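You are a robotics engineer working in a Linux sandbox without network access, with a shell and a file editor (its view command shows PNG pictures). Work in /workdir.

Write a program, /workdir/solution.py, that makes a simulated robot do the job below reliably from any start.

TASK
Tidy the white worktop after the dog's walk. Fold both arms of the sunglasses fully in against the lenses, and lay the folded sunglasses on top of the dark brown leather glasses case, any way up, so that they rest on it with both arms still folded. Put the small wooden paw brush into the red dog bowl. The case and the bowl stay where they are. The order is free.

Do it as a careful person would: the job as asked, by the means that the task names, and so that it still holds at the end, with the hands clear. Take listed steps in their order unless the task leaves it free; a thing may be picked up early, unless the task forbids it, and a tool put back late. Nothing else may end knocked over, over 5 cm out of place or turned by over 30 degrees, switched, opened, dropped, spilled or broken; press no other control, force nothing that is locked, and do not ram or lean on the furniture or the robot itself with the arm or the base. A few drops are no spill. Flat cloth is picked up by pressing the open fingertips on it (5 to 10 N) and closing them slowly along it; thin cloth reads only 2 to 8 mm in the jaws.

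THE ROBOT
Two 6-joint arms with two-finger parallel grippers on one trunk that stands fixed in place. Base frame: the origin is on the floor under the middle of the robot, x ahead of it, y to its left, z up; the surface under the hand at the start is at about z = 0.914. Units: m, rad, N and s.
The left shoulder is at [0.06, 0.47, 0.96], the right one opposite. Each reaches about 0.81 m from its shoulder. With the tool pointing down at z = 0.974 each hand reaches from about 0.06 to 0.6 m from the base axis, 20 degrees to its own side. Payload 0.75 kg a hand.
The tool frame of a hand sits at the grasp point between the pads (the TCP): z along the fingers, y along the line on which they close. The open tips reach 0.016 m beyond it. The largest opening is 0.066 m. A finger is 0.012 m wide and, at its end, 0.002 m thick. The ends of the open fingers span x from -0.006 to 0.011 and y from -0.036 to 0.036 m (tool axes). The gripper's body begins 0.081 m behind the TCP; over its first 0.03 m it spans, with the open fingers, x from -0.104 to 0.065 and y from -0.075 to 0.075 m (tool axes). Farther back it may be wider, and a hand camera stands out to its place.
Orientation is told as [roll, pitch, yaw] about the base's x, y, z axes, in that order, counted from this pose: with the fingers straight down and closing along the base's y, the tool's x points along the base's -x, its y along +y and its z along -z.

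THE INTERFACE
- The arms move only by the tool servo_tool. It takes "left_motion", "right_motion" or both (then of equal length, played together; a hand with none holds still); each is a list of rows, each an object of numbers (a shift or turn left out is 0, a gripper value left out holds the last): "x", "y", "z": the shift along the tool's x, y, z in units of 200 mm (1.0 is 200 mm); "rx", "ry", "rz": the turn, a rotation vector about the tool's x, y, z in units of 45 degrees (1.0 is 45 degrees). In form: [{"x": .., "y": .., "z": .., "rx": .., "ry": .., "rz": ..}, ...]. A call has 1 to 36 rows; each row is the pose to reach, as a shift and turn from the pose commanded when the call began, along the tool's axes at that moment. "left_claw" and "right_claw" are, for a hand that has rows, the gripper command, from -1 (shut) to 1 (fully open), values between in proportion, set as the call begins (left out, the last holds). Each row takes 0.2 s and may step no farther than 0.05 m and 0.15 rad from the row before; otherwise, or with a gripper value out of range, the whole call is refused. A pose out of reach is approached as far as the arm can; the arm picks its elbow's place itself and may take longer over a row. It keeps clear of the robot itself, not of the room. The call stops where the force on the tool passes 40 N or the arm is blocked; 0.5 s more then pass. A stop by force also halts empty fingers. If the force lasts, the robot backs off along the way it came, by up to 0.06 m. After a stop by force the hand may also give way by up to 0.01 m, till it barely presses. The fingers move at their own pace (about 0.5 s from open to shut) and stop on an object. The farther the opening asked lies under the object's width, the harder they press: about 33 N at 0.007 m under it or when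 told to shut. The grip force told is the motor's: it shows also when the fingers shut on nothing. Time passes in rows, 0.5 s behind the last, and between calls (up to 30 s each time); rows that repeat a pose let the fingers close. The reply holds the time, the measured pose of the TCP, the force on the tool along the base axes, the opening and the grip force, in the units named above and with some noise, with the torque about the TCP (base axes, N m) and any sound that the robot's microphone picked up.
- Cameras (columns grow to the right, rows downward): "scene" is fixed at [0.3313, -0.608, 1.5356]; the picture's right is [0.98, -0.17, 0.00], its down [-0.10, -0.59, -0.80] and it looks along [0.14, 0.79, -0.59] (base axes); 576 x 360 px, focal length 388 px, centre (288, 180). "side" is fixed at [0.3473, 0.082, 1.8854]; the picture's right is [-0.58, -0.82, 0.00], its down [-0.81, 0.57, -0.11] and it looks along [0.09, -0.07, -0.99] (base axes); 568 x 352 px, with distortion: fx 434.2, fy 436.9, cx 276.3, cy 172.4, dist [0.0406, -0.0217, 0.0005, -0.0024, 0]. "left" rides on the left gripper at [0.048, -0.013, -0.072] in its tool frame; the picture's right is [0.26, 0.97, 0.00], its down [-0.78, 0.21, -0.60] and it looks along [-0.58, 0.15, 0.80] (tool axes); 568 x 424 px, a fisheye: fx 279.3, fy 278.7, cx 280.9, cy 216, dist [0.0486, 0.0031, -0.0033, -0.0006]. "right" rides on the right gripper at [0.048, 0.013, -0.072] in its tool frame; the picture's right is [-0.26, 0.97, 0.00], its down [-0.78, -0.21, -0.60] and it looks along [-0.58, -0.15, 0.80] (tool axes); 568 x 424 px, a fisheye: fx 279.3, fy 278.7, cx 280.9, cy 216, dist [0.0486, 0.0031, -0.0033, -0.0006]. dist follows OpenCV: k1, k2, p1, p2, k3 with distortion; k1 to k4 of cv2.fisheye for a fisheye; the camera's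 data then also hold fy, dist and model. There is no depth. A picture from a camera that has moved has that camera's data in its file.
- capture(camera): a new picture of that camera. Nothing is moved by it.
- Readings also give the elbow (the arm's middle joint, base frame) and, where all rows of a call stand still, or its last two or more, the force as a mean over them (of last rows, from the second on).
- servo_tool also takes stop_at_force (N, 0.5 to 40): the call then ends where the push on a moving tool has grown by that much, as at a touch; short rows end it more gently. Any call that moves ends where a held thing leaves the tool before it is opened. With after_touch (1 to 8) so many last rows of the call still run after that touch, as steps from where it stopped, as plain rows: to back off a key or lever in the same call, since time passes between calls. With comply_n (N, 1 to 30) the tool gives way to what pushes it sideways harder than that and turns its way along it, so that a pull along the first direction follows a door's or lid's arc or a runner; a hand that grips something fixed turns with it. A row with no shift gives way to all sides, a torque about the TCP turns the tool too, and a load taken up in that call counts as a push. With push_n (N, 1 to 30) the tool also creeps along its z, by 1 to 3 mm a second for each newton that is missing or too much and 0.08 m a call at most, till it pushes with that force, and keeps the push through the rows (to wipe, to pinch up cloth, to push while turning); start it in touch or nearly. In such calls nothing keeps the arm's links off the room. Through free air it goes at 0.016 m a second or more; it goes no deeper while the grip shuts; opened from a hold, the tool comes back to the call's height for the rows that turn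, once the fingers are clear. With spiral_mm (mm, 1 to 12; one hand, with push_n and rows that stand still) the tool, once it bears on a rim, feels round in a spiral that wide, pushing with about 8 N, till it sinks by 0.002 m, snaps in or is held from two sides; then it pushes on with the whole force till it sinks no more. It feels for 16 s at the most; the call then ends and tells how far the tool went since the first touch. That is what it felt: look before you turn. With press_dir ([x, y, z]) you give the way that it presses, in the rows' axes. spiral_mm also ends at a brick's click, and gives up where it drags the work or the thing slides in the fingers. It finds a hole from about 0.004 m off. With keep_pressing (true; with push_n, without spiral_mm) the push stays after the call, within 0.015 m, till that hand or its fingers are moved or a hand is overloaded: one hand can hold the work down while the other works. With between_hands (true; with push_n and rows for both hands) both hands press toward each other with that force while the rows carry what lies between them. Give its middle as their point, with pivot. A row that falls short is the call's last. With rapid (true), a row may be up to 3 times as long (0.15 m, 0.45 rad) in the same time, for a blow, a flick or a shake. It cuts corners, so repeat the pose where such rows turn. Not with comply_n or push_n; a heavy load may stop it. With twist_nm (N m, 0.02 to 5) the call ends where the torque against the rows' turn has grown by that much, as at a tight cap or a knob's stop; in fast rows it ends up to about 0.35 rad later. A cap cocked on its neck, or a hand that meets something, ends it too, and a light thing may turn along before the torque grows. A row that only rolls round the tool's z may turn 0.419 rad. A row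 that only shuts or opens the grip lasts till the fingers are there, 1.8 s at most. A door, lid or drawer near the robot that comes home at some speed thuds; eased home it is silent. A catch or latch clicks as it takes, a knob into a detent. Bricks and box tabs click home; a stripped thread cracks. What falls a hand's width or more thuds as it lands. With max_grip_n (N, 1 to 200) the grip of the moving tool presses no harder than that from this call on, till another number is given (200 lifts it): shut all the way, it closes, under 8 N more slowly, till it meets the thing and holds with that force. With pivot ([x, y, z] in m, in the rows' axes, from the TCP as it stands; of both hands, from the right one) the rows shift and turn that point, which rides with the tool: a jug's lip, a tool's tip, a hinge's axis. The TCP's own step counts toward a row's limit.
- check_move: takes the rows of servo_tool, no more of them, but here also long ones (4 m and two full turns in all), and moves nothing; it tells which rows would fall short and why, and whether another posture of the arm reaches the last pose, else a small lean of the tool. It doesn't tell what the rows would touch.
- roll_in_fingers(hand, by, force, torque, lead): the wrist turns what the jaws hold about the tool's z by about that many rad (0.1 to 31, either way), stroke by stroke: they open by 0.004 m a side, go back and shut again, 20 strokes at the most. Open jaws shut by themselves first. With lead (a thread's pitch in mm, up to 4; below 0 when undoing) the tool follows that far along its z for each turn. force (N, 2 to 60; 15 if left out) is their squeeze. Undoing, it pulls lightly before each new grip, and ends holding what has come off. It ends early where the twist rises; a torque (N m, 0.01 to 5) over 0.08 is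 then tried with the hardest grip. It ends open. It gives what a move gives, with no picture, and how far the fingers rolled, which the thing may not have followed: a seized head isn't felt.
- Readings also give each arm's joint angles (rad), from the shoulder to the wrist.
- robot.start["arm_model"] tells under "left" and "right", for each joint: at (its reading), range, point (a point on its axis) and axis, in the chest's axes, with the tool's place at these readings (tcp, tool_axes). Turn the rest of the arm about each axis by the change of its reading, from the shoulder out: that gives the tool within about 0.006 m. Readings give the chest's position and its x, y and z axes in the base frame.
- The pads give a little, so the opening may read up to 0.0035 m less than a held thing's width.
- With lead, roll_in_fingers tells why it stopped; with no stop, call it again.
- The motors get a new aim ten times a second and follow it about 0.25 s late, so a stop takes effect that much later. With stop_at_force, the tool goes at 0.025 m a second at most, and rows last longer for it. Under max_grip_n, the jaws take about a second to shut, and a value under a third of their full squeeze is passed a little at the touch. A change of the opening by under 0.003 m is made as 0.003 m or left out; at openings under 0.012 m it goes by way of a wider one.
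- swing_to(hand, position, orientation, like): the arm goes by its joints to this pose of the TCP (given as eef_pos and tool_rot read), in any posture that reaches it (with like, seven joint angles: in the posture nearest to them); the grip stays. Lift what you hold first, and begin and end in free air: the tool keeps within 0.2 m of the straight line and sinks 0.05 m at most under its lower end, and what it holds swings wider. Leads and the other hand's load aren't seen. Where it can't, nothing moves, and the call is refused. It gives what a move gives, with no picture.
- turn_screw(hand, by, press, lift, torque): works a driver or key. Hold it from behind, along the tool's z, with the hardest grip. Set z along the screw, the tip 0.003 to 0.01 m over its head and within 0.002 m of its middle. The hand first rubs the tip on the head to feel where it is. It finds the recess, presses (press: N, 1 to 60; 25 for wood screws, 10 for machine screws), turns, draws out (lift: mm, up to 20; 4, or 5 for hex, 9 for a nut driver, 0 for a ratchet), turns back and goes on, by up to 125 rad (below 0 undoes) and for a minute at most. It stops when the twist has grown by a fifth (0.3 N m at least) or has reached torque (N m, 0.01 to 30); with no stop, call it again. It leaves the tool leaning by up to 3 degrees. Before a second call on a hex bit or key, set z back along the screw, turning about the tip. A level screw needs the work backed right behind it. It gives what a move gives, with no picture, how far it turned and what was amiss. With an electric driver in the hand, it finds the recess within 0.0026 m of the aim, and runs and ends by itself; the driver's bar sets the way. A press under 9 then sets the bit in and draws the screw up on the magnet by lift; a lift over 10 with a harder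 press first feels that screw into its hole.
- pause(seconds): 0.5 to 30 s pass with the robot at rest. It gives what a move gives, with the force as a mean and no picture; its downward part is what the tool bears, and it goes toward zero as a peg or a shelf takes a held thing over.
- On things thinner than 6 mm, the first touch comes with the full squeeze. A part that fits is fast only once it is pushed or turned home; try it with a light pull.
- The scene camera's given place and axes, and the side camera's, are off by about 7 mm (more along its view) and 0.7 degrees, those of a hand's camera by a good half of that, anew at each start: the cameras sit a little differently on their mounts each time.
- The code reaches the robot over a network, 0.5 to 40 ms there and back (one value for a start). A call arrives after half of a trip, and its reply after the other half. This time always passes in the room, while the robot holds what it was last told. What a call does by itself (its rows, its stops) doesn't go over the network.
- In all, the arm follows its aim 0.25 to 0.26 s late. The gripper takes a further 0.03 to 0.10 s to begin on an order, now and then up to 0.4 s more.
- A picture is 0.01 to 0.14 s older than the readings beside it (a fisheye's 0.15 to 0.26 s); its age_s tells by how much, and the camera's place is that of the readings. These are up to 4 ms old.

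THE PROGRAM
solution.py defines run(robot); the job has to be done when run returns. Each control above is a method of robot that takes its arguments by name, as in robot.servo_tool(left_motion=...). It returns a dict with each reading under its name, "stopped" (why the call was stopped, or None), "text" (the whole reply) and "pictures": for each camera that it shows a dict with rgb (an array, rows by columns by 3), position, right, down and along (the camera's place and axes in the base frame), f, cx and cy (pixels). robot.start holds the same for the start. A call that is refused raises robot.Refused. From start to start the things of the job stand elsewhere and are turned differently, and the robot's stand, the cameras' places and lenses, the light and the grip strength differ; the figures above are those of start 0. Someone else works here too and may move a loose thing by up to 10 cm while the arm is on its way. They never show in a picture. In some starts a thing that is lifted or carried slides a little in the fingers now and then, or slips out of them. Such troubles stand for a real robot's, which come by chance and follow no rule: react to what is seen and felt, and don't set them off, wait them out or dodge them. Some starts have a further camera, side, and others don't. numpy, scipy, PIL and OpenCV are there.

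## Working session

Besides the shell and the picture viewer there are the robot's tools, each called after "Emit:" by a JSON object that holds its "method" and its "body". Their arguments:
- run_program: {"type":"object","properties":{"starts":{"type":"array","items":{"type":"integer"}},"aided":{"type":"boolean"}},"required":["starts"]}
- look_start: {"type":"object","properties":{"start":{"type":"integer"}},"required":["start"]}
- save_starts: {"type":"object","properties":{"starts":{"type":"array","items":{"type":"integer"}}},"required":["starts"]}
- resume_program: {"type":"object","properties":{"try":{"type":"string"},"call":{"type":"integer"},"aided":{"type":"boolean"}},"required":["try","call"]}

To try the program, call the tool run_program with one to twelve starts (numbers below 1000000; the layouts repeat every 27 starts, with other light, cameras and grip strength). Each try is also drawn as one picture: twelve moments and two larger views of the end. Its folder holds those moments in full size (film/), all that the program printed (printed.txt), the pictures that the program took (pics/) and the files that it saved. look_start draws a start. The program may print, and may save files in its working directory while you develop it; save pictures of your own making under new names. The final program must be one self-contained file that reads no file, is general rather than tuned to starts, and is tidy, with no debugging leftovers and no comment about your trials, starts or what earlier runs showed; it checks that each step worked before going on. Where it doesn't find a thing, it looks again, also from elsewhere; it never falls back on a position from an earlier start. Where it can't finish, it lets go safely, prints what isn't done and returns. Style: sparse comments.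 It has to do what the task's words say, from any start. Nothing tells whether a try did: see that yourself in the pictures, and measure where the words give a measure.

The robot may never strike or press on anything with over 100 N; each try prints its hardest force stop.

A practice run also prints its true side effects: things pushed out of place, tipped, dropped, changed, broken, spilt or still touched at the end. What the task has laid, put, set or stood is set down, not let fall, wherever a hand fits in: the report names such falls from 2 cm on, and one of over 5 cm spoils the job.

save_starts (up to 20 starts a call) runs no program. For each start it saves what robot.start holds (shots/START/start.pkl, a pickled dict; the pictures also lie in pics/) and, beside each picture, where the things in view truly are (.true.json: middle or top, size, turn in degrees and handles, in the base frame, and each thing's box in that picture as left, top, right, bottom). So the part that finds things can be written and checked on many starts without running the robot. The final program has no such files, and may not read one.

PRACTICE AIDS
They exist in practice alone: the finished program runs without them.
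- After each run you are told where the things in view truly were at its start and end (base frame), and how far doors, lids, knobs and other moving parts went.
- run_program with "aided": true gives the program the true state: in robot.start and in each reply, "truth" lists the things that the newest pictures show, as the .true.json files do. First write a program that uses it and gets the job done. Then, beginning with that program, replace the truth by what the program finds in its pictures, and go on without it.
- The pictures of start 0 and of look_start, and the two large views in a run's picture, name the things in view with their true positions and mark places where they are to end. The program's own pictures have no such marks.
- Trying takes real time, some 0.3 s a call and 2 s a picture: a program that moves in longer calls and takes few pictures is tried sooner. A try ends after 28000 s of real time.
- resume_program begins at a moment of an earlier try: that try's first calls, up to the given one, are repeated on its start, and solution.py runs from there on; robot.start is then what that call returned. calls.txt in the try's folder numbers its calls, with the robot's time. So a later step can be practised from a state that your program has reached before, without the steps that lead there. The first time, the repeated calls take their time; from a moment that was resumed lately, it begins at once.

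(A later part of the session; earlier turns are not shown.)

```bash
cd /workdir && ls . dev src old && wc -l src/* && cat solution.py && cat dev/build.sh
```

```text
.:
dev
old
pics
runs
shots
solution.py
src
start0

dev:
__pycache__
a.png
b.png
ba1.py
ba2.py
build.sh
cam.py
data.py
draw.py
ed.py
err.py
err2.py
fing0.py
fing1.py
forces.py
grasps.py
hook.py
lag.py
lib0.py
main.py
mont.py
phantom.npy
phantom.py
plot.py
poses.pkl
raw.py
scene0.png
scene1.png
scene2.png
slide.py
stops.py
summ.py
t_ann.py
t_clut.py
t_cue.py
t_flat.py
t_gold.py
t_hard.py
t_mount.py
t_plan.py
t_rep.py
t_search.py
t_show.py
t_why.py
t_world.py
tau.py
tr.py
vis.py
vm.py
wrap.py

old:
src1
src2
src3

src:
1_base.py
2_picture.py
3_things.py
4_arm.py
5_world.py
6_hands.py
7_job.py
  121 src/1_base.py
  119 src/2_picture.py
  409 src/3_things.py
  277 src/4_arm.py
  183 src/5_world.py
  207 src/6_hands.py
  138 src/7_job.py
 1454 total
import sys
sys.path.insert(0,'/workdir/dev')
from hook import *
def run(robot): session(robot,M.run)
cd /workdir; cat src/*.py > dev/main.py
```

```bash
cd /workdir && cat src/1_base.py src/2_*.py src/3_*.py
```

```text
"""Fold the sunglasses, lay them on their case and put the paw brush into the dog bowl."""
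import collections
import contextlib
import copy
import itertools

import cv2
import numpy as np
from scipy.spatial.transform import Rotation

TRIES = 5
TABLE = 0.914
UP = np.array([0.0, 0.0, 1.0])
DOWN_TOOL = np.diag([-1.0, 1.0, -1.0])
OPENING = 0.066
TIP = np.array([0.003, 0.0, 0.0165])

# A finger in tool axes, y counted from its pad: the edges that the hand camera sees, and its root.
FINGER_EDGE = np.array([[18.3, 22.5, -34.4], [7.9, 0.3, 17.0], [-1.9, 0.0, 16.3], [-26.6, 6.7, -52.4]]) / 1000
FINGER_BLADE = np.vstack([FINGER_EDGE, [[0.019, 0.0045, -0.038], [-0.03, 0.007, -0.058]]])
FINGER_ROOT = np.array([[x, y, z] for x in (-20, 19) for y, z in
                        ((4.5, -36), (27, -37), (32, -46), (29, -57), (26, -75), (4, -75))]) / 1000

# Balls (x, y, z, radius) that cover a finger, and the gripper's body with some room to spare.
FINGER_BALLS = np.array([[x, y, z, radius] for xs, y, z, radius in (
    ((0, 6), 2, 15, 2), ((-1, 6.5), 2.5, 11, 2.5), ((-2.5, 7), 3, 6, 3), ((-4, 7), 4.5, -2, 4.5), ((-6, 7), 8, -14, 7),
    ((-9, 8), 12, -30, 10), ((-12, 5), 17, -52, 15)) for x in xs]) / 1000
BODY_BALLS = np.array([[0, -50, -105, 42], [0, 0, -105, 42], [0, 50, -105, 42], [46, -13, -86, 30], [46, 13, -86, 30],
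                       [-75, 0, -110, 42], [-80, 0, -140, 45], [0, 0, -150, 50], [0, 0, -200, 50]]) / 1000

CELL = 0.004
GRID = np.stack(np.meshgrid(np.arange(0.1, 0.9, CELL), np.arange(-0.56, 0.62, CELL), indexing="ij"), -1)


class Setback(Exception):
    """A step did not work and has to be taken up afresh."""


def unit(v):
    return v / (np.linalg.norm(v, axis=-1, keepdims=True) + 1e-12)


def ramp(value, start, end):
    return np.clip((value - start) / (end - start), 0, None)


def turn(vector):
    return Rotation.from_rotvec(vector).as_matrix()


def turn_of(matrix):
    return Rotation.from_matrix(matrix).as_rotvec()


def about(axis, angle):
    angle = np.asarray(angle, float)
    i, j = (axis + 1) % 3, (axis + 2) % 3
    m = np.zeros(angle.shape + (3, 3))
    m[..., axis, axis] = 1
    m[..., i, i] = m[..., j, j] = np.cos(angle)
    m[..., j, i] = np.sin(angle)
    m[..., i, j] = -np.sin(angle)
    return m


def apply(matrix, vector):
    return (matrix @ np.asarray(vector)[..., None])[..., 0]


def along_segments(corners, shares):
    """Points at the given shares of each segment of a polyline, and the directions there."""
    points = [a + np.outer(t, b - a) for a, b, t in zip(corners, corners[1:], shares)]
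    ways = [np.tile(unit(b - a), (len(t), 1)) for a, b, t in zip(corners, corners[1:], shares)]
    return np.vstack(points), np.vstack(ways)


def evenly(n):
    return (np.arange(n) + 0.5) / n


def silhouette(cloud, eye, n=48):
    """Points and directions round the outline of a convex body as seen from the eye."""
    sight = unit(cloud.mean(0) - eye)
    across = unit(np.cross([0.3, 1.0, 0.1], sight))
    rel = cloud - eye
    flat = np.c_[rel @ across, rel @ np.cross(sight, across)] / np.maximum(rel @ sight, 1e-3)[:, None]
    first = cv2.convexHull(flat.astype(np.float32), returnPoints=False)[:, 0]
    second = np.roll(first, -1)
    length = np.linalg.norm(flat[second] - flat[first], axis=1)
    run = np.r_[0, np.cumsum(length)]
    at = evenly(n) * run[-1]
    k = np.searchsorted(run, at) - 1
    step = cloud[second[k]] - cloud[first[k]]
    return cloud[first[k]] + step * ((at - run[k]) / length[k])[:, None], unit(step)


def box_distance(points, low, high):
    gap = np.maximum(np.asarray(low) - points, points - np.asarray(high))
    return np.linalg.norm(np.maximum(gap, 0), axis=-1) + np.minimum(gap.max(-1), 0)


def polyline_distance(points, corners):
    rel, ways = points[..., None, :] - corners[:-1], np.diff(corners, axis=0)
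    shares = np.clip((rel * ways).sum(-1) / (ways * ways).sum(-1), 0, 1)
    return np.linalg.norm(rel - shares[..., None] * ways, axis=-1).min(-1)


def combinations(*values):
    return np.array(list(itertools.product(*values))).T


def crowding(clearance, room):
    return np.where(clearance > -0.002, 2 * ramp(clearance, room, 0) ** 2, np.inf)


def finger_balls(width):
    finger = FINGER_BALLS + [0, width / 2, 0, 0]
    return np.vstack([finger, finger * [1, -1, 1, 1]])


BALL = unit(np.array([corner for corner in itertools.product((-1, 0, 1), repeat=3) if any(corner)]))


def sample(image, pixels):
    pixels = np.asarray(pixels, np.float32)
    flat = pixels.reshape(len(pixels), -1, 2)
    out = cv2.remap(image, flat[..., 0], flat[..., 1], cv2.INTER_LINEAR)
    return out.reshape(pixels.shape[:-1])


class Picture:
    """A picture, its camera and the colour cues that tell the things from the worktop."""

    def __init__(self, data):
        self.rgb = np.asarray(data["rgb"])
        self.p = np.array(data["position"], float)
        u, _, v = np.linalg.svd(np.array([data["right"], data["down"], data["along"]], float).T)
        self.R = u @ v
        self.focal = np.array([data["f"], data.get("fy", data["f"])])
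        self.centre = np.array([data["cx"], data["cy"]])
        self.fisheye = data.get("model") == "fisheye"
        self.dist = np.r_[np.array(data.get("dist", []), float), np.zeros(5)][:5]
        rows, columns = np.indices(self.rgb.shape[:2])
        self.free = np.zeros(rows.shape, np.float32)
        self.free[3:-3, 3:-3] = 1
        if self.fisheye:
            self.free[np.hypot(columns - self.centre[0], rows - self.centre[1]) > 1.125 * self.focal[0]] = 0
        self.cues = self.colour_cues()

    def colour_cues(self):
        rgb = cv2.GaussianBlur(self.rgb.astype(np.float32), (0, 0), 0.7)
        spread = np.tan(np.linspace(-0.9, 0.9, 120))
        rays = np.dstack(np.meshgrid(spread, spread, 1.0)) @ self.R.T
        ground = self.p + rays * (TABLE - self.p[2]) / np.minimum(rays[..., 2:], -1e-6)
        pixels = self.project(self.p + rays)
        on_worktop = self.shows(pixels) & (abs(ground[..., 0] - 0.5) < 0.2) & (abs(ground[..., 1]) < 0.44)
        if self.fisheye:
            on_worktop &= pixels[..., 1] < self.centre[1]
        colours = np.dstack([sample(c, pixels) for c in cv2.split(rgb)])[on_worktop]
        colours = colours[colours.min(1) > 0.65 * colours.max(1)]
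        if len(colours) < 100:
            colours = rgb[::4, ::4].reshape(-1, 3)
        grey = colours.min(1)
        low, high = np.percentile(grey, [80, 96])
        white = np.maximum(np.median(colours[(grey >= low) & (grey <= high)], 0), 10)
        r, g, b = cv2.split(rgb / white)
        light = (r + g + b) / 3
        dark = 1 - np.sqrt(np.minimum(np.maximum(r, light), 0.9) / 0.9)
        warmth = (r - b) / (light + 0.1)
        return {
            "light": light,
            "colour": (np.maximum(np.maximum(r, g), b) - np.minimum(np.minimum(r, g), b)) / (light + 0.3),
            "dark": dark,
            "brown": np.minimum(0.5 * dark + 2 * np.minimum(warmth, 0.22), 2.5 * dark) * np.clip(3.5 - 5 * warmth, 0, 1),
            "tan": np.clip(2.2 * np.minimum(g - b, 2 * (r - g) + 0.1) / (light + 0.3), 0, 1),
            "red": np.clip(2 * (r - 1.4 * np.maximum(g, b)) / (r + 0.3), 0, 1),
        }

    def project(self, points):
        x, y, z = np.moveaxis((np.asarray(points) - self.p) @ self.R, -1, 0)
        if self.fisheye:
            radius = np.hypot(x, y) + 1e-12
            angle = np.minimum(np.arctan2(radius, z), 1.5)
            scale = angle * np.polyval(np.r_[self.dist[3::-1], 1], angle ** 2) / radius
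            return np.stack([x * scale, y * scale], -1) * self.focal + self.centre
        z = np.maximum(z, np.hypot(x, y) / 1.3 + 1e-9)
        x, y = x / z, y / z
        k1, k2, p1, p2, k3 = self.dist
        r2 = x * x + y * y
        scale = np.polyval([k3, k2, k1, 1], r2)
        return np.stack([x * scale + 2 * p1 * x * y + p2 * (r2 + 2 * x * x),
                         y * scale + 2 * p2 * x * y + p1 * (r2 + 2 * y * y)], -1) * self.focal + self.centre

    def hide(self, cloud):
        if (unit(cloud - self.p) @ self.R[:, 2]).max() < 0.4:
            return
        outline = self.project(silhouette(cloud, self.p, 96)[0]).round().astype(np.int32)
        cv2.fillPoly(self.free, [outline], 0)
        cv2.polylines(self.free, [outline], True, 0, 9)

    def shows(self, pixels):
        return sample(self.free, pixels) > 0.99

    def from_above(self, cue, height):
        pixels = self.project(np.dstack([GRID, np.full(GRID.shape[:2], TABLE + height)]))
        return sample(self.cues[cue], pixels), self.shows(pixels)

    def normals(self, points, ways):
        pixels = self.project(points)
        way = unit(self.project(points + 1e-4 * ways) - pixels)
        return pixels, way[:, ::-1] * [1, -1]

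    def seek(self, cue, pixels, normals, reach, widths=None):
        """Offset and strength of the best edge (with widths: thin line) along each normal."""
        steps = np.arange(-reach - 7, reach + 7.1, 0.5)
        line = pixels[:, None] + steps[None, :, None] * normals[:, None]
        aside = (normals[:, ::-1] * [-1, 1])[:, None]
        cut = sum(sample(self.cues[cue], line + k * aside) for k in (-1, 0, 1)) / 3
        i = np.arange(14, len(steps) - 14)
        rows = np.arange(len(pixels))[:, None]
        if widths is None:
            answer = (cut[:, i - 2] + cut[:, i - 3] - cut[:, i + 2] - cut[:, i + 3]) / 2
        else:
            k = np.clip(np.round(widths + 3), 3, 14).astype(int)[:, None]
            middle = (cut[rows, i - k // 3] + cut[:, i] + cut[rows, i + k // 3]) / 3
            one, other = cut[rows, i - k], cut[rows, i + k]
            answer = middle - (one + other) / 2 - 0.3 * abs(one - other)
        best = np.argmax(answer * (1 - 0.3 * (steps[i] / reach) ** 2), 1).clip(1, len(i) - 2)
        before, peak, after = (answer[rows[:, 0], best + k] for k in (-1, 0, 1))
        offset = steps[i][best] + 0.25 * np.clip((before - after) / np.minimum(before + after - 2 * peak, -1e-6), -2, 2)
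        return offset, peak * (self.shows(pixels) & self.shows(pixels + offset[:, None] * normals))

    def slopes(self, points, normals, motions):
        """How far each point moves along its normal in the picture for each of the motions."""
        moved = self.project(points + 1e-5 * motions) - self.project(points)
        return (moved * normals).sum(-1).T / 1e-5


def rigid_motions(arms):
    return np.array([np.broadcast_to(e, arms.shape) for e in np.eye(3)] + [np.cross(e, arms) for e in np.eye(3)])


class Pose:
    """Where a thing lies, how far its hinges are turned, and how well a picture bears that out."""

    def __init__(self, p, R, folds=()):
        self.p, self.R, self.folds = np.array(p, float), np.array(R, float), np.array(folds, float)
        self.seen = self.support = self.contrast = 0.0
        self.arms_seen, self.noise = np.zeros(2), None

    def outer(self, points):
        return np.asarray(points) @ self.R.T + self.p

    def inner(self, points):
        return (points - self.p) @ self.R

    def __matmul__(self, other):
        return Pose(self.p + apply(self.R, other.p), self.R @ other.R, other.folds)

    def __getitem__(self, index):
        return Pose(self.p[index], self.R[index], self.folds)

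    def inverted(self):
        back = self.R.swapaxes(-1, -2)
        return Pose(-apply(back, self.p), back)

    def moved(self, step):
        return Pose(self.p + step[:3], turn(step[3:]) @ self.R, self.folds)

    def shifted(self, shift):
        return Pose(self.p + shift, self.R, self.folds)

    def step_to(self, other):
        return np.r_[other.p - self.p, turn_of(other.R @ self.R.T)]

    @property
    def yaw(self):
        return np.arctan2(self.R[1, 0], self.R[0, 0])

    @property
    def good(self):
        return self.seen > 0.2 and self.support > 0.9 - 0.25 * self.seen and self.contrast > 0.55

    @property
    def score(self):
        return (self.support + self.contrast) * min(1.0, 0.4 + self.seen)


def apart(one, other):
    return np.linalg.norm(one.step_to(other) * [1, 1, 1, 0.07, 0.07, 0.07])


def ranked(poses):
    return sorted((pose for pose in poses if pose.good), key=lambda pose: -pose.score)


class Thing:
    """A convex thing of one colour that is found by its outline."""

    name = cue = cloud = low = high = None
    level, size, roughness, yaw_noise = 0.3, 0.08, 0.0007, 0.005
    viewing_distance = 0.1
    rests, likenesses = ((np.eye(3), 0.0),), ()
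    yaws = np.radians(np.arange(0, 180, 15))

    def __init__(self):
        self.pose = self.sighting = None
        self.missed = self.lost = True
        self.leeway, self.failed_grasps = 0.15, []
        self.hull = np.array(list(itertools.product(*np.linspace(self.low, self.high, 4).T)))

    def nudge(self, step):
        if self.pose is not None:
            self.pose = self.pose.moved(step)

    def nearest_rest(self, pose):
        return max(self.rests, key=lambda rest: rest[0][2] @ pose.R[2])

    def at_rest(self, pose):
        """The nearest pose in which the thing lies flat on the worktop."""
        rest, height = self.nearest_rest(pose)
        return Pose(np.r_[pose.p[:2], TABLE + height], about(2, Pose(pose.p, pose.R @ rest.T).yaw) @ rest, pose.folds)

    def distance(self, points):
        return box_distance(self.pose.inner(points), self.low, self.high)

    def footprint(self, x, y):
        return np.maximum(abs(x) - self.high[0], abs(y) - self.high[1])

    def outline(self, eye):
        return silhouette(self.cloud, eye)

    def view_costs(self, eyes):
        return 0.0

    def plausible(self, fit):
        """Whether a fit that is too poor to go by still speaks for the thing being there."""
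        return fit.seen > 0.06 and fit.contrast > 0.7

    def squared(self, grasps):
        return grasps

    def matches(self, picture, pose, reach):
        """Slopes, offsets and validity of the outline's matches in the picture."""
        points, ways = self.outline(pose.inner(picture.p))
        points = pose.outer(points)
        pixels, normals = picture.normals(points, ways @ pose.R.T)
        offset, strength = picture.seek(self.cue, pixels, normals, reach)
        shown = picture.shows(pixels)
        scale = picture.focal[0] / np.linalg.norm(points - picture.p, axis=1)
        pose.seen = shown.mean()
        if shown.any():
            pose.support = ((strength > 0.08) & (abs(offset) < 1.2 + self.roughness * scale))[shown].mean()
            aside = normals * np.maximum(0.007 * scale, 3)[:, None]
            inside, outside = (sample(picture.cues[self.cue], pixels + k * aside) > self.level for k in (-0.7, 1.3))
            pose.contrast = inside[shown].mean() - (outside & picture.shows(pixels + 1.3 * aside))[shown].mean()
        slopes = picture.slopes(points, normals, rigid_motions(points - pose.p))
        return np.pad(slopes, ((0, 0), (0, len(pose.folds)))), offset, strength > 0.1

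    def fit(self, picture, guess, slack=0.015, tilt=0.05):
        pose = Pose(guess.p, guess.R, guess.folds)
< truncated lines 362-395 >
...picture):
        """Fits at the places where the view from above looks most like the thing, the best first."""
        cue, shown = picture.from_above(self.cue, self.cloud[:, 2].mean())
        layers = np.dstack([shown & (cue > self.level), shown]).astype(np.float32)
        n = int((np.hypot(*self.high[:2]) + 0.02) / CELL)
        x, y = np.mgrid[-n:n + 1, -n:n + 1] * CELL
        scores = []
        for yaw in self.yaws:
            gap = self.footprint(x * np.cos(yaw) + y * np.sin(yaw), y * np.cos(yaw) - x * np.sin(yaw))
            inside, ring = (cv2.filter2D(layers, -1, np.float32(m / m.sum()), borderType=cv2.BORDER_CONSTANT)
                            for m in (gap < -0.002, (gap > 0.005) & (gap < 0.02)))
            scores.append(inside[..., 0] / (0.8 * inside[..., 1] + 0.2) - ring[..., 0] / (ring[..., 1] + 0.01))
        best, which = np.max(scores, 0), np.argmax(scores, 0)
        found = []
        for _ in range(3):
            cell = np.unravel_index(best.argmax(), best.shape)
            if best[cell] < 0.35:
                break
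            found += [self.fit(picture, guess) for guess in self.guesses(GRID[cell], self.yaws[which[cell]])]
            best[np.linalg.norm(GRID - GRID[cell], axis=-1) < 0.04] = 0
        return ranked(found)


LEANS = np.arange(-0.15, 0.95, 0.15)
ROUND = np.linspace(0, 2 * np.pi, 24, endpoint=False)


def lean_cost(lean):
    return (lean / 0.9) ** 4 + 0.3 * lean ** 2


def kept_above(poses, level):
    """The tool poses, raised where a corner of an open fingertip would be under the level."""
    corners = TIP + combinations((-0.005, 0.005), (-OPENING / 2, OPENING / 2), (0,)).T
    lowest = poses.p[:, 2] + (poses.R[:, 2] @ corners.T).min(1)
    return poses.shifted(np.outer(np.maximum(level - lowest, 0), UP))


class Case(Thing):
    name, cue, level = "glasses case", "brown", 0.35
    low, high = (-0.08, -0.038, 0.0), (0.08, 0.038, 0.033)
    top, hover = np.array([-0.008, 0.0, 0.032]), 0.025
    rests = ((np.eye(3), 0.0), (about(2, np.pi), 0.0))
    likenesses = (Pose(np.zeros(3), about(2, np.pi)),)
    cloud = np.array([[x, width * np.cos(a), 16.5 + height * np.sign(np.sin(a)) * (1 - abs(np.cos(a)) ** 4.2)]
                      for x, width, height in ((-78.8, 36.5, 13.8), (-45, 37.8, 16.1), (-10, 38, 15.5), (25, 37.2, 13.4),
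                                               (55, 35, 9.7), (73, 30.6, 5.3), (81.7, 21.9, 0.5))
                      for a in ROUND]) / 1000

    def bears(self, thing):
        lying = self.pose.inverted() @ thing.pose
        return (abs(lying.outer(thing.middle) - self.top - 0.01 * UP) < [0.035, 0.02, 0.02]).all() and abs(lying.R[2, 2]) > 0.85


class Brush(Thing):
    name, cue, size = "paw brush", "tan", 0.04
    low, high = (-0.0475, -0.018, 0.0), (0.0475, 0.018, 0.034)
    middle, release, held_widths = np.array([0.0, 0.0, 0.023]), 0.052, (0.012, 0.05)
    approach = 0.037
    rests = ((np.eye(3), 0.0), (about(0, np.pi), 0.034), (about(0, np.pi / 2), 0.018), (about(0, -np.pi / 2), 0.018))
    cloud = np.array([[34.4 * np.sign(np.cos(a)) + radius * np.cos(a), 5.3 * np.sign(np.sin(a)) + radius * np.sin(a), z]
                      for z, radius in ((13.7, 8), (15.1, 11.2), (18.3, 12.6), (30.8, 12.6), (32.9, 11.7), (33.8, 9.6))
                      for a in ROUND + np.pi / 24]) / 1000

    def grasps(self, pose):
        """Tool poses that take the block across its length, and what speaks against each."""
        flip, lean, roll, skew, shift = combinations(
            (0, np.pi), LEANS, np.linspace(-0.42, 0.42, 7), np.linspace(-0.54, 0.54, 7), np.linspace(-0.026, 0.026, 5))
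        R = pose.R @ self.nearest_rest(pose)[0].T @ about(2, flip + skew) @ about(0, roll) @ about(1, -lean) @ DOWN_TOOL
        p = pose.outer(self.middle + np.outer(shift, [1, 0, 0])) + apply(R, 0.009 * UP - TIP)
        cost = lean_cost(lean) + (roll / 0.3) ** 2 + (skew / 0.35) ** 2 + (shift / 0.035) ** 2
        return kept_above(Pose(p, R), TABLE + 0.006), cost

    def squared(self, grasps):
        """The grasps as they are once the jaws have turned the block flat against their pads."""
        closing = grasps.R[..., 1]
        face = np.sign(closing) * (abs(closing) == abs(closing[..., 1:]).max(-1, keepdims=True))
        angle = np.arccos((closing * face).sum(-1, keepdims=True).clip(-1, 1))
        return Pose(np.where(face, self.middle, grasps.p), turn(angle * unit(np.cross(closing, face))) @ grasps.R)


class Bowl(Thing):
    name, cue, roughness, yaw_noise = "dog bowl", "red", 0.002, 10.0
    low, high = (-0.095, -0.095, 0.0), (0.095, 0.095, 0.056)
    floor, hover, viewing_distance = 0.01, 0.068, 0.16
    yaws = (0.0,)
    cloud = np.array([[radius * np.cos(a), radius * np.sin(a), z] for radius, z in ((91.5, 8.1), (75.1, 54.0))
                      for a in np.r_[ROUND, ROUND + np.pi / 24]]) / 1000

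    def footprint(self, x, y):
        return np.hypot(x, y) - 0.088

    def bears(self, thing):
        x, y, z = thing.pose.outer(thing.hull.mean(0)) - self.pose.p
        return np.hypot(x, y) < 0.04 and z < 0.05

    def distance(self, points):
        rel = points - self.pose.p
        radius, z = np.hypot(rel[..., 0], rel[..., 1]), rel[..., 2]
        depth = np.clip(self.high[2] - z, 0, None)
        wall = 0.93 * (abs(radius - 0.073) - 0.003 - 0.37 * depth)
        above = z - self.high[2]
        return np.minimum(np.where(above > 0, np.hypot(np.maximum(wall, 0), above), wall),
                          np.maximum(z - self.floor, radius - 0.08))


class Glasses(Thing):
    """Axes: x from the brow to the cheek, y along the front, z the way that the open arms point."""

    name, cue, level = "sunglasses", "dark", 0.27
    low, high = (-0.029, -0.075, 0.0), (0.037, 0.075, 0.025)
    middle, release, held_widths = np.array([0.0, 0.0, 0.005]), OPENING, (0.05, 0.0615)
    approach = 0.025
    rests = ((np.eye(3), 0.0), (about(1, np.pi + 0.25), 0.019))
    likenesses = [Pose(height * UP, about(axis, np.pi)) for axis, height in enumerate((0.008, 0.008, 0.0))]
    sides = (1, -1)
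    lens, radius = np.array([0.0005, 0.0395, 0.004]), 0.0281
    hinge, hinge_axis = np.array([-0.0075, 0.073, 0.010]), unit(np.array([1.0, 0.0, -0.02]))
    arm = np.array([[-7.5, 73, 10], [-1.8, 72.3, 97], [9, 68.5, 118], [33, 63.7, 139.5]]) / 1000
    bridge = np.array([[-9.8, 12, 3.4], [-13.4, 6, 2], [-13.4, -6, 2], [-9.8, -12, 3.4]]) / 1000
    rim = radius * np.c_[np.cos(ROUND), -np.sin(ROUND), -0.036 * np.cos(ROUND)]
    cloud = np.vstack([rim + lens, rim + lens * [1, -1, 1]])
    rim_ways = np.tile(unit(np.roll(rim, -1, 0) - np.roll(rim, 1, 0)), (2, 1))
    front = np.concatenate([(cloud, rim_ways), along_segments(bridge, [evenly(2)] * 3)], 1)

    def footprint(self, x, y):
        return np.hypot(x, abs(y) - self.lens[1]) - self.radius

    def outline(self, eye):
        return self.cloud, self.rim_ways * np.sign(eye[2])

    def view_costs(self, eyes):
        """The lenses have to face the camera, and the arms have to show from the side."""
        return 40 * (ramp(abs(unit(self.pose.inner(eyes))[:, ::2]), np.array([0.55, 0.65]), 0) ** 2).sum(1)

    def plausible(self, fit):
        return fit.support > 0.5

    def guesses(self, middle, yaw):
        folds = (0, 0) if self.pose is None else self.pose.folds
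        return [Pose(np.r_[middle, TABLE], about(2, yaw + half), folds) for half in (0, np.pi)]

    def arm_corners(self, side, fold):
        hinge = self.hinge * [1, side, 1]
        return (self.arm * [1, side, 1] - hinge) @ turn(side * fold * self.hinge_axis).T + hinge

    def arm_wire(self, side, fold):
        return np.array(along_segments(self.arm_corners(side, fold), [evenly(14) ** 1.3]))

    def arm_distance(self, pose, points, k):
        return polyline_distance(pose.inner(points), self.arm_corners(self.sides[k], pose.folds[k])) - 0.002

    def distance(self, points):
        front = box_distance(self.pose.inner(points), self.low, (0.029, 0.075, 0.009))
        return np.min([front] + [self.arm_distance(self.pose, points, k) for k in (0, 1)], 0)

    def grasps(self, pose):
        """Tool poses that take one lens across its rim, clear of the arms, and what speaks against each."""
        side, flip, lean, skew = combinations(self.sides, (0, np.pi), LEANS, np.arange(-0.1, 0.8, 0.17))
        upright = about(1, np.pi * (pose.R[2, 2] < 0))
        R = pose.R @ about(2, np.pi / 2 + flip - side * skew) @ upright @ about(1, -lean) @ DOWN_TOOL
        p = pose.outer(self.lens * np.c_[side * side, side, side * side]) + apply(R, 0.005 * UP - TIP)
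        poses = kept_above(Pose(p, R), TABLE + 0.0005)
        balls = finger_balls(2 * self.radius)
        centres = poses.p[:, None] + balls[:, :3] @ R.swapaxes(1, 2)
        clearance = np.min([self.arm_distance(pose, centres, k) - balls[:, 3] for k in (0, 1)], (0, 2))
        return poses, lean_cost(lean) + ((skew - 0.2) / 0.6) ** 2 + crowding(clearance, 0.007)

    def stop(self, k):
        """The angle at which the arm meets the lens, or the other arm if that is folded."""
        return np.radians(82 if self.pose.folds[1 - k] > max(1.3, self.pose.folds[k]) else 87)

    @property
    def open_arms(self):
        """The arms that are not folded in yet, the lower one first."""
        folds = self.pose.folds
        return [k for k in ((0, 1) if folds[0] > folds[1] - 0.1 else (1, 0)) if folds[k] < self.stop(k) - 0.075]

    def sweep(self, k, R):
        """Poses of the tool, turned by R, in which the shut fingers push the arm round its hinge to its stop."""
        side, start = self.sides[k], self.pose.folds[k] - 0.3
        angles = np.linspace(start, self.stop(k) + 0.035, 2 + int((1.5 - start) / 0.075))
        along, out = np.moveaxis((about(0, side * angles) * [1, side, 1])[..., [2, 1]], -1, 0)
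        edges = along_segments(FINGER_EDGE, [evenly(60)] * 3)[0]
        edges = (np.vstack([edges, edges * [1, -1, 1]]) - TIP) @ R.T + [0.008, 0, 0]
        touching = edges[abs(edges[:, 0]) < 0.001]
        depth = out @ touching.T
        touch = touching[depth.argmin(1)] * [0, 1, 1]
        middle = touching.mean(0) * [0, 1, 1]
        wire = self.hinge * [1, side, 1] + [0.0045, 0, 0] + 0.075 * along
        tip = wire + [0.008, 0, 0] - middle + out * (0.001 - ((touch - middle) * out).sum(1))[:, None]
        return Pose(tip - R @ TIP, np.broadcast_to(R, (len(tip), 3, 3)))

    def seek_wire(self, picture, pose, wire, reach):
        points = pose.outer(wire[0])
        pixels, normals = picture.normals(points, wire[1] @ pose.R.T)
        scale = picture.focal[0] / np.linalg.norm(points - picture.p, axis=1)
        offset, strength = picture.seek("tan", pixels, normals, reach, 0.0022 * scale)
        fitting = (strength > 0.03) / (1 + (offset / (0.6 + 0.0007 * scale)) ** 4)
        return points, normals, offset, strength > 0.04, fitting, picture.shows(pixels)

    def matches(self, picture, pose, reach):
        """From afar the dark lenses are matched, from near by the golden wire."""
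        if not picture.fisheye:
            return super().matches(picture, pose, reach)
        wires = [self.front, *map(self.arm_wire, self.sides, pose.folds)]
        front, *arms = np.repeat(np.eye(3, dtype=bool), [wire.shape[1] for wire in wires], 1)
        points, normals, offset, valid, fitting, shown = self.seek_wire(picture, pose, np.hstack(wires), reach)
        swings = [np.cross(side * pose.R @ self.hinge_axis, points - pose.outer(self.hinge * [1, side, 1])) * arm[:, None]
                  for side, arm in zip(self.sides, arms)]
        pose.support, *pose.arms_seen = (fitting[part].sum() / max(shown[part].sum(), 5) for part in (front, *arms))
        pose.seen = shown[front].mean()
        pose.contrast = 0.55 + 0.3 * fitting[front][len(self.cloud):].mean() + 0.4 * np.mean(pose.arms_seen)
        return picture.slopes(points, normals, np.vstack([rigid_motions(points - pose.p), swings])), offset, valid

    def fit(self, picture, guess, slack=0.015, tilt=0.05):
        pose = super().fit(picture, guess, slack, tilt)
        if picture.fisheye and pose.support > 0.4:
            folds = np.radians(np.arange(-1, 89))
            for k, side in enumerate(self.sides):
                wires = np.hstack([self.arm_wire(side, fold) for fold in folds])
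                fitting, shown = np.reshape(self.seek_wire(picture, pose, wires, 3)[4:], (2, len(folds), -1)).sum(2)
                evidence = fitting / (shown + 3)
                pose.folds[k] = folds[evidence.argmax()] if evidence.max() > 0.4 else guess.folds[k]
            pose = super().fit(picture, pose, 0.002, tilt)
        pose.arms_seen = np.array(pose.arms_seen) * (abs(unit(pose.inner(picture.p))[0]) > 0.3)
        pose.folds = np.where(pose.arms_seen > 0.6, pose.folds, guess.folds)
        return pose

    def search(self, picture):
        found = super().search(picture)
        if not found and picture.fisheye and self.pose is not None and np.linalg.norm(self.pose.p - picture.p) < 0.35:
            found = ranked(self.fit(picture, guess, 0.005, 0.3) for guess in self.tumbled_guesses(picture))
        return ranked(found + self.turned_fits(picture, found[0])) if found and picture.fisheye else found

    def tumbled_guesses(self, picture, n=30000):
        """Breeds poses, any way up and near the last known one, in which the frame covers golden lines."""
        gold = cv2.morphologyEx(cv2.blur(picture.cues["tan"], (3, 3)), cv2.MORPH_TOPHAT, np.ones((11, 11)))
        gold = (gold > 0.07) & (gold > 0.6 * cv2.dilate(gold, np.ones((7, 7)))) & (picture.free > 0)
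        gaps = cv2.distanceTransform(np.uint8(~gold), cv2.DIST_L2, 3)
        gaps *= np.linalg.norm(self.pose.p - picture.p) / picture.focal[0]
        wire = np.vstack([self.front[0], *(arm[0, ::2] for arm in map(self.arm_wire, self.sides, self.pose.folds))])
        rng, family = np.random.default_rng(0), np.arange(n)
        yaw, pitch, roll = rng.normal(0, [0.7, 0.25, 0.6], (n, 3)).T
        p = np.c_[rng.normal(self.pose.p[:2], 0.025, (n, 2)), TABLE + rng.uniform(0, 0.055, n)]
        R = about(2, self.pose.yaw + yaw) @ about(0, pitch) @ about(1, roll + np.pi * (family % 3 == 0))
        for blur, kept in zip(np.geomspace(0.007, 0.0015, 9), (600, 400, 300, 200, 120, 70, 40, 15, 4)):
            cover = np.float32(np.where(picture.free, 1 / (1 + (2 * gaps / blur) ** 2), 0.4))
            score = sample(cover, picture.project(p[:, None] + wire @ R.swapaxes(1, 2))).mean(1)
            order = np.argsort(0.6 * ramp(abs((unit(picture.p - p) * R[..., 2]).sum(1)), 0.7, 0) ** 2 - score)
            best = order[np.sort(np.unique(family[order], return_index=True)[1])[:kept]]
            poses, family = Pose(p[best], R[best], self.pose.folds), best.repeat(9000 // kept)
            steps = rng.normal(0, blur * np.array([1, 1, 1, 35, 35, 25]), (len(family), 6)) * rng.random((len(family), 1))
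            p, R = p[family] + steps[:, :3], turn(steps[:, 3:]) @ R[family]
        return poses
```

```bash
cd /workdir && sed -n 118,160p src/3_things.py; cat src/4_arm.py
```

```text
        return np.pad(slopes, ((0, 0), (0, len(pose.folds)))), offset, strength > 0.1

    def fit(self, picture, guess, slack=0.015, tilt=0.05):
        pose = Pose(guess.p, guess.R, guess.folds)
        prior = np.r_[0.03, 0.03, 0.003 + 0.15 * tilt, tilt, tilt, 0.3, np.full(len(pose.folds), 0.1)] ** -2.0
        first = np.clip(slack * picture.focal[0] / np.linalg.norm(pose.p - picture.p), 3, 30)
        for reach in np.r_[np.geomspace(first, 3, 6), 3, 3].round():
            slopes, offset, valid = self.matches(picture, pose, reach)
            if valid.sum() < 6:
                pose.support = 0.0
                return pose
            weighted = slopes * (valid / (1 + (2.5 * offset / reach) ** 2) ** 2)[:, None]
            normal = weighted.T @ slopes
            gone = np.r_[pose.p - guess.p, turn_of(pose.R @ guess.R.T), pose.folds - guess.folds]
            stiff = prior * (reach / 3) ** 2
            step = np.linalg.solve(normal + np.diag(stiff), weighted.T @ offset - stiff * gone)
            pose.p, pose.R, pose.folds = pose.p + step[:3], turn(step[3:6]) @ pose.R, pose.folds + step[6:]
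        hinges = np.linalg.inv(normal[6:, 6:] + np.diag(prior[6:]))
        information = normal[:6, :6] - normal[:6, 6:] @ hinges @ normal[6:, :6]
        sight = np.r_[pose.p - picture.p, 0, 0, 0]
        pixel = np.linalg.norm(sight) / picture.focal[0]
        pose.noise = (np.linalg.inv(information + 0.1 * np.diag(prior[:6]))
                      + np.outer(sight, sight) * (0.005 + 0.5 * pixel / self.size) ** 2
                      + np.diag(np.r_[np.full(3, 0.6 * self.roughness + 0.4 * pixel), 0.015, 0.015, self.yaw_noise] ** 2))
        return pose

    def turned_fits(self, picture, fit):
        """Fits of the thing the other ways round in which it looks much the same."""
        guesses = (fit @ likeness for likeness in self.likenesses if fit.good)
        return [self.fit(picture, Pose(guess.p, guess.R, fit.folds), 0.005, 0.1) for guess in guesses]

    def guesses(self, middle, yaw):
        for rest, height in self.rests:
            R = about(2, yaw) @ rest
            aside = R @ (np.add(self.low, self.high) / 2)
            yield Pose(np.r_[middle - aside[:2], TABLE + height], R)

    def search(self, picture):
        """Fits at the places where the view from above looks most like the thing, the best first."""
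        cue, shown = picture.from_above(self.cue, self.cloud[:, 2].mean())
        layers = np.dstack([shown & (cue > self.level), shown]).astype(np.float32)
        n = int((np.hypot(*self.high[:2]) + 0.02) / CELL)
        x, y = np.mgrid[-n:n + 1, -n:n + 1] * CELL


UPPER_ARM, CRANK, FOREARM, HAND = np.hypot(0.3, 0.06), np.arctan2(0.06, 0.3), 0.3, 0.2
FLANGE = about(1, np.pi / 2)
JOINT_LOW = np.array([-2.0, -1.6, CRANK, -2.2, 0.3, -2.9])
JOINT_HIGH = np.array([2.0, 1.17, 2.95, 2.2, 2.1, 2.9])
LEVERS = np.array([0.6, 0.6, 0.45, 0.2, 0.2, 0.05])


def forward(q):
    """The tool's position and axes and the elbow's position, counted from the shoulder."""
    q = np.moveaxis(np.asarray(q), -1, 0)
    waist = about(2, q[0])
    elbow = UPPER_ARM * (waist @ about(1, q[1] + CRANK))[..., 2]
    forearm = waist @ about(1, q[1] + q[2] - np.pi / 2)
    R = forearm @ about(0, q[3]) @ about(1, q[4]) @ about(0, q[5]) @ FLANGE
    return elbow + FOREARM * forearm[..., 0] + HAND * R[..., 2], R, elbow


def inverse(p, R, least_bend=0.0):
    x, y, z = np.moveaxis(p - HAND * R[..., 2], -1, 0)
    cosine = (x * x + y * y + z * z - UPPER_ARM ** 2 - FOREARM ** 2) / (2 * UPPER_ARM * FOREARM)
    bend = np.arccos(np.clip(cosine, -1, np.cos(least_bend)))
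    waist = np.arctan2(y, x)
    lift = np.arctan2(np.hypot(x, y), z) - np.arctan2(FOREARM * np.sin(bend), UPPER_ARM + FOREARM * np.cos(bend))
    m = about(1, np.pi / 2 - lift - bend) @ about(2, -waist) @ R @ FLANGE.T
    return np.stack([waist, lift - CRANK, bend + CRANK, np.arctan2(m[..., 1, 0], -m[..., 2, 0]),
                     np.arccos(np.clip(m[..., 0, 0], -1, 1)), np.arctan2(m[..., 0, 1], m[..., 0, 2])], -1)


def subdivide(path, step, angle):
    """The joint path from its second point on, in steps no longer than the given ones."""
    steps = []
    for a, b in zip(path, path[1:]):
        p, R, _ = forward(np.linspace(a, b, 9))
        shift = np.linalg.norm(np.diff(p, axis=0), axis=1).max()
        swing = np.linalg.norm(turn_of(R[1:] @ R[:-1].transpose(0, 2, 1)), axis=1).max()
        steps += list(np.linspace(a, b, 2 + int(8 * max(shift / step, swing / angle)))[1:])
    return np.array(steps)


def outstretched(q):
    """Here the friction of shoulder and elbow reads as an overload when they turn against each other."""
    return q[2] - CRANK < 0.72


def by_turns(path, step):
    """The path from its second point on; where outstretched, these two take turns, the one that raises first."""
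    steps = []
    for start, end in zip(path, path[1:]):
        shoulder, elbow = (end - start)[1:3]
        if outstretched(np.minimum(start, end)) and shoulder * elbow < -1e-6:
            stairs = np.linspace(start, end, 2 + int(abs(elbow) / step))
            for a, b in zip(stairs, stairs[1:]):
                corner = (a + b) / 2
                corner[1:3] = np.minimum(a, b)[1:3]
                steps += [corner] * 3 + [b] * 3
        else:
            steps.append(end)
    return steps


def sag_and_play(q):
    """How far each joint hangs off its command, and how far friction holds it back."""
    forearm = about(1, q[1] + q[2] - np.pi / 2)
    hand = forearm @ about(0, q[3]) @ about(1, q[4])
    moment = np.cross(UP, hand[:, 0])
    sag = np.array([0, 0.0225 * np.sin(q[1] + CRANK) + 0.0137 * forearm[0, 0] + 0.0027 * hand[0, 0],
                    0.0056 * forearm[0, 0] + 0.0037 * hand[0, 0],
                    0.006 * moment @ forearm[:, 0], 0.006 * moment @ hand[:, 1], 0])
    return sag, np.array([0.003, 0.0104 + 0.4 * abs(sag[1]), 0.0075, 0.003, 0.004, 0.003])


class Arm:
    """An arm with its hand camera. Poses and joint angles are the true ones, as far as they are known."""

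    spread = np.array([0.012, 0.008, 0.008, 0.04, 0.03, 0.03, 0.006, 0.006, 0.003])
    drift = np.array([0, 0, 0, 0.002, 0.002, 0.002, 0.0005, 0.0005, 0.0005])

    def __init__(self, robot, name):
        self.robot, self.name = robot, name
        self.seat = np.add(robot.start["chest position"], robot.start["arm_model"][name]["point"][1])
        self.shoulder, self.offsets = self.seat.copy(), np.zeros(6)
        self.home = inverse(np.array([0.19, 0.0, 0.07]), about(1, -0.4) @ DOWN_TOOL)
        self.command = self.aim = self.load = self.held = None
        self.side, self.trims = np.zeros(6), np.zeros((2, 6))
        self.take(robot.start)
        picture = Picture(robot.start["pictures"][name])
        p, R, _ = forward(self.read)
        self.mount = self.given_mount = Pose((picture.p - self.seat - p) @ R, R.T @ picture.R)
        self.finger_views = []

    def take(self, reply):
        self.reply, self.width = reply, reply[self.name + "_grip_width"]
        R = Rotation.from_euler("xyz", reply[self.name + "_tool_rot"]).as_matrix() @ DOWN_TOOL
        self.read = inverse(reply[self.name + "_eef_pos"] - self.seat, R)

    @property
    def q(self):
        return self.read + self.offsets

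    @property
    def tool(self):
        p, R, _ = forward(self.q)
        return Pose(p + self.shoulder, R)

    @property
    def aimed(self):
        p, R, _ = forward(self.aim + self.offsets)
        return Pose(p + self.shoulder, R)

    @property
    def parked(self):
        return (abs(self.q - self.home) * LEVERS).max() < 0.04

    def joints_for(self, p, R):
        return inverse(p - self.shoulder, R, 0.28)

    def strain(self, p, R):
        """How awkward the poses are for this arm; infinite where it cannot take them."""
        q = self.joints_for(p, R)
        stretch = np.linalg.norm(p - HAND * R[..., 2] - self.shoulder, axis=-1)
        room = np.minimum(q - JOINT_LOW, JOINT_HIGH - q).min(-1)
        cost = (ramp(stretch, 0.575, 0.598) ** 2 + ramp(room, 0.25, 0) ** 2
                + 0.1 * q[..., 3] ** 2 + 0.05 * q[..., 5] ** 2)
        return np.where((stretch < 0.598) & (room > 0), cost, np.inf)

    def balls(self, q, width):
        p, R, elbow = forward(q)
        hand = np.vstack([finger_balls(width), BODY_BALLS])
        wrist = p - HAND * R[..., 2]
        forearm = wrist[..., None, :] + (elbow - wrist)[..., None, :] * np.linspace(0.2, 1, 5)[:, None]
        centres = np.concatenate([p[..., None, :] + hand[:, :3] @ R.swapaxes(-1, -2), forearm], -2)
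        return centres + self.shoulder, np.r_[hand[:, 3], np.full(5, 0.045)]

    def anchor(self):
        """Rows count from the commanded pose, which is unknown at first and after a stop: set it anew."""
        command = self.read - sag_and_play(self.read)[0]
        p, R, _ = forward(command)
        try:
            self.take(self.robot.swing_to(
                hand=self.name, position=(p + self.seat).tolist(), like=self.reply[self.name + "_joint angles"],
                orientation=Rotation.from_matrix(R @ DOWN_TOOL).as_euler("xyz").tolist()))
        except self.robot.Refused:
            command = self.read
        self.command = command

    def get_ready(self):
        if self.command is None:
            self.anchor()
            self.aim, self.side = self.read, np.zeros(6)

    def command_for(self, motion):
        """The command that holds the aim: it leads the joints by their sag and, the way they move, by their play."""
        self.side = np.clip(self.side + motion / 0.001, -1, 1)
        if outstretched(self.aim) and self.side[1] * self.side[2] < 0:
            busy, idle = (1, 2) if abs(motion[1]) > abs(motion[2]) else (2, 1)
            self.side[idle] = 0.3 * self.side[busy]
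        sag, play = sag_and_play(self.aim)
        return self.aim - sag + self.side * play + (self.trims * [1 - self.side, 1 + self.side]).sum(0) / 2

    def send(self, commands, patience=2, **options):
        commands = subdivide([self.command, *commands], 0.045, 0.135)
        for part in np.array_split(commands, -(-len(commands) // 36)):
            (p0, R0, _), (p, R, _) = forward(self.command), forward(part)
            rows = np.c_[(p - p0) @ R0 / 0.2, turn_of(R0.T @ R) / (np.pi / 4)].tolist()
            options[self.name + "_motion"] = [dict(zip(("x", "y", "z", "rx", "ry", "rz"), row)) for row in rows]
            self.take(self.robot.servo_tool(**options))
            trouble = self.reply["stopped"] or next((key for key in self.reply if "out of reach" in key), None)
            self.command = None if trouble else part[-1]
            if trouble and "force" in trouble and outstretched(self.read) and patience:
                self.anchor()
                reached = np.linalg.norm((commands - self.read) * LEVERS, axis=1).argmin()
                return self.send(commands[reached:].repeat(2, 0), patience - 1, **options)
            if trouble:
                raise Setback(f"the {self.name} arm {trouble}")

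    def follow(self, path, pace=0.03):
        """Goes through the joint positions at so many metres a row."""
        self.get_ready()
        aims, commands = subdivide([self.aim, *(np.array(path) - self.offsets)], pace, 0.04 + 2 * pace), []
        for aim in by_turns([self.aim, *aims], min(5 * pace, 0.06)):
            motion, self.aim = aim - self.aim, aim
            commands.append(self.command_for(motion))
        self.send(commands + commands[-1:] * 2)

    def settle(self, rounds=4):
        for _ in range(rounds):
            (wanted, _, _), (p, R, _) = forward(self.aim), forward(self.read)
            if np.linalg.norm(wanted - p) < 0.0013:
                break
            error = inverse(wanted, R) - self.read
            error *= abs(error) * LEVERS > 0.0005
            self.trims = np.clip(self.trims + 0.6 * error * [self.side < -0.9, self.side > 0.9], -0.015, 0.015)
            self.send([self.command_for(np.sign(error) + error * LEVERS)] * 2)

    def sink_to(self, height):
        """Lowers the tool till it is down at the height or presses lightly on something."""
        allowance = 0.007
        while allowance > 0 and self.tool.p[2] > height + 0.0007:
            step = min(self.tool.p[2] - height + 0.0007, allowance)
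            allowance -= step
            self.line(self.aimed.shifted(-step * UP), 0.004)

    def line(self, goal, pace=0.008):
        self.get_ready()
        start = self.aimed
        step = start.step_to(goal)
        steps = np.linspace(0, step, 2 + int(1.1 * np.linalg.norm(step[:3]) / pace))[1:]
        self.follow(self.joints_for(start.p + steps[:, :3], turn(steps[:, 3:]) @ start.R), pace)

    def grip(self, width):
        self.get_ready()
        claw = float(np.clip(2 * width / OPENING - 1, -1, 1))
        self.send([self.command] * 4, **{self.name + "_claw": claw})

    def nudge(self, step):
        self.offsets, self.shoulder = self.offsets + step[:6], self.shoulder + step[6:]

    def motions(self, point):
        """The shift and turn of a point that rides with the camera, for each calibrated figure."""
        p, R, _ = forward(self.q + 1e-5 * np.eye(6))
        tool = self.tool
        turns = turn_of(R @ tool.R.T)
        shifts = p + self.shoulder - tool.p + np.cross(turns, point - tool.p)
        return np.c_[np.c_[shifts, turns].T / 1e-5, np.eye(6, 3)]

    def place(self, picture):
        camera = self.tool @ self.mount
        picture.p, picture.R = camera.p, camera.R

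    def calibrate_mount(self, picture):
        """Finds how the camera sits on the hand from the outline of the open fingers in its first pictures."""
        if self.width < 0.06 or len(self.finger_views) > 4:
            return
        self.finger_views.append(picture)
        shares = np.linspace(0.15, 0.93, 14), np.linspace(0.25, 0.75, 5), np.linspace(0.06, 0.9, 14)
        points, ways = along_segments(FINGER_EDGE + [0, self.width / 2, 0], shares)
        points, ways = np.vstack([points, points * [1, -1, 1]]), np.vstack([-ways, ways * [1, -1, 1]])
        prior, error = np.diag(np.array([0.003, 0.003, 0.005, 0.004, 0.004, 0.004]) ** -2), np.zeros(6)
        self.mount = self.given_mount
        for reach in (28, 24, 20, 12, 8, 4, 3, 3):
            normal, pull = prior.copy(), -prior @ error
            for view in self.finger_views:
                view.p, view.R = self.mount.p, self.mount.R
                pixels, normals = view.normals(points, ways)
                offset, strength = view.seek("dark", pixels, normals, reach)
                slopes = -view.slopes(points, normals, rigid_motions(points - view.p))
                weighted = slopes * (4 * (strength > 0.15) / (1 + (4 * offset / reach) ** 2))[:, None]
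                normal, pull = normal + weighted.T @ slopes, pull + weighted.T @ offset
            error = error + np.linalg.solve(normal, pull)
            self.mount = self.given_mount.moved(error)

    def hide_in(self, picture, own):
        for part, side in itertools.product((FINGER_BLADE, FINGER_ROOT), (1, -1)):
            picture.hide(self.tool.outer((part + [0, self.width / 2, 0]) * [1, side, 1]))
        if not own:
            centres, radii = self.balls(self.q, self.width)
            for centre, radius in zip(centres[radii > 0.02], radii[radii > 0.02]):
                picture.hide(centre + 0.9 * radius * BALL)


class FixedCamera:
    spread = np.array([0.008, 0.008, 0.01, 0.01, 0.01, 0.01])

    def __init__(self, name, data):
        picture = Picture(data)
        self.name, self.pose = name, Pose(picture.p, picture.R)

    def nudge(self, step):
        self.pose = self.pose.moved(step)

    def motions(self, point):
        return np.vstack([rigid_motions(point - self.pose.p).T, np.eye(3, 6, 3)])

    def place(self, picture):
        picture.p, picture.R = self.pose.p, self.pose.R
```

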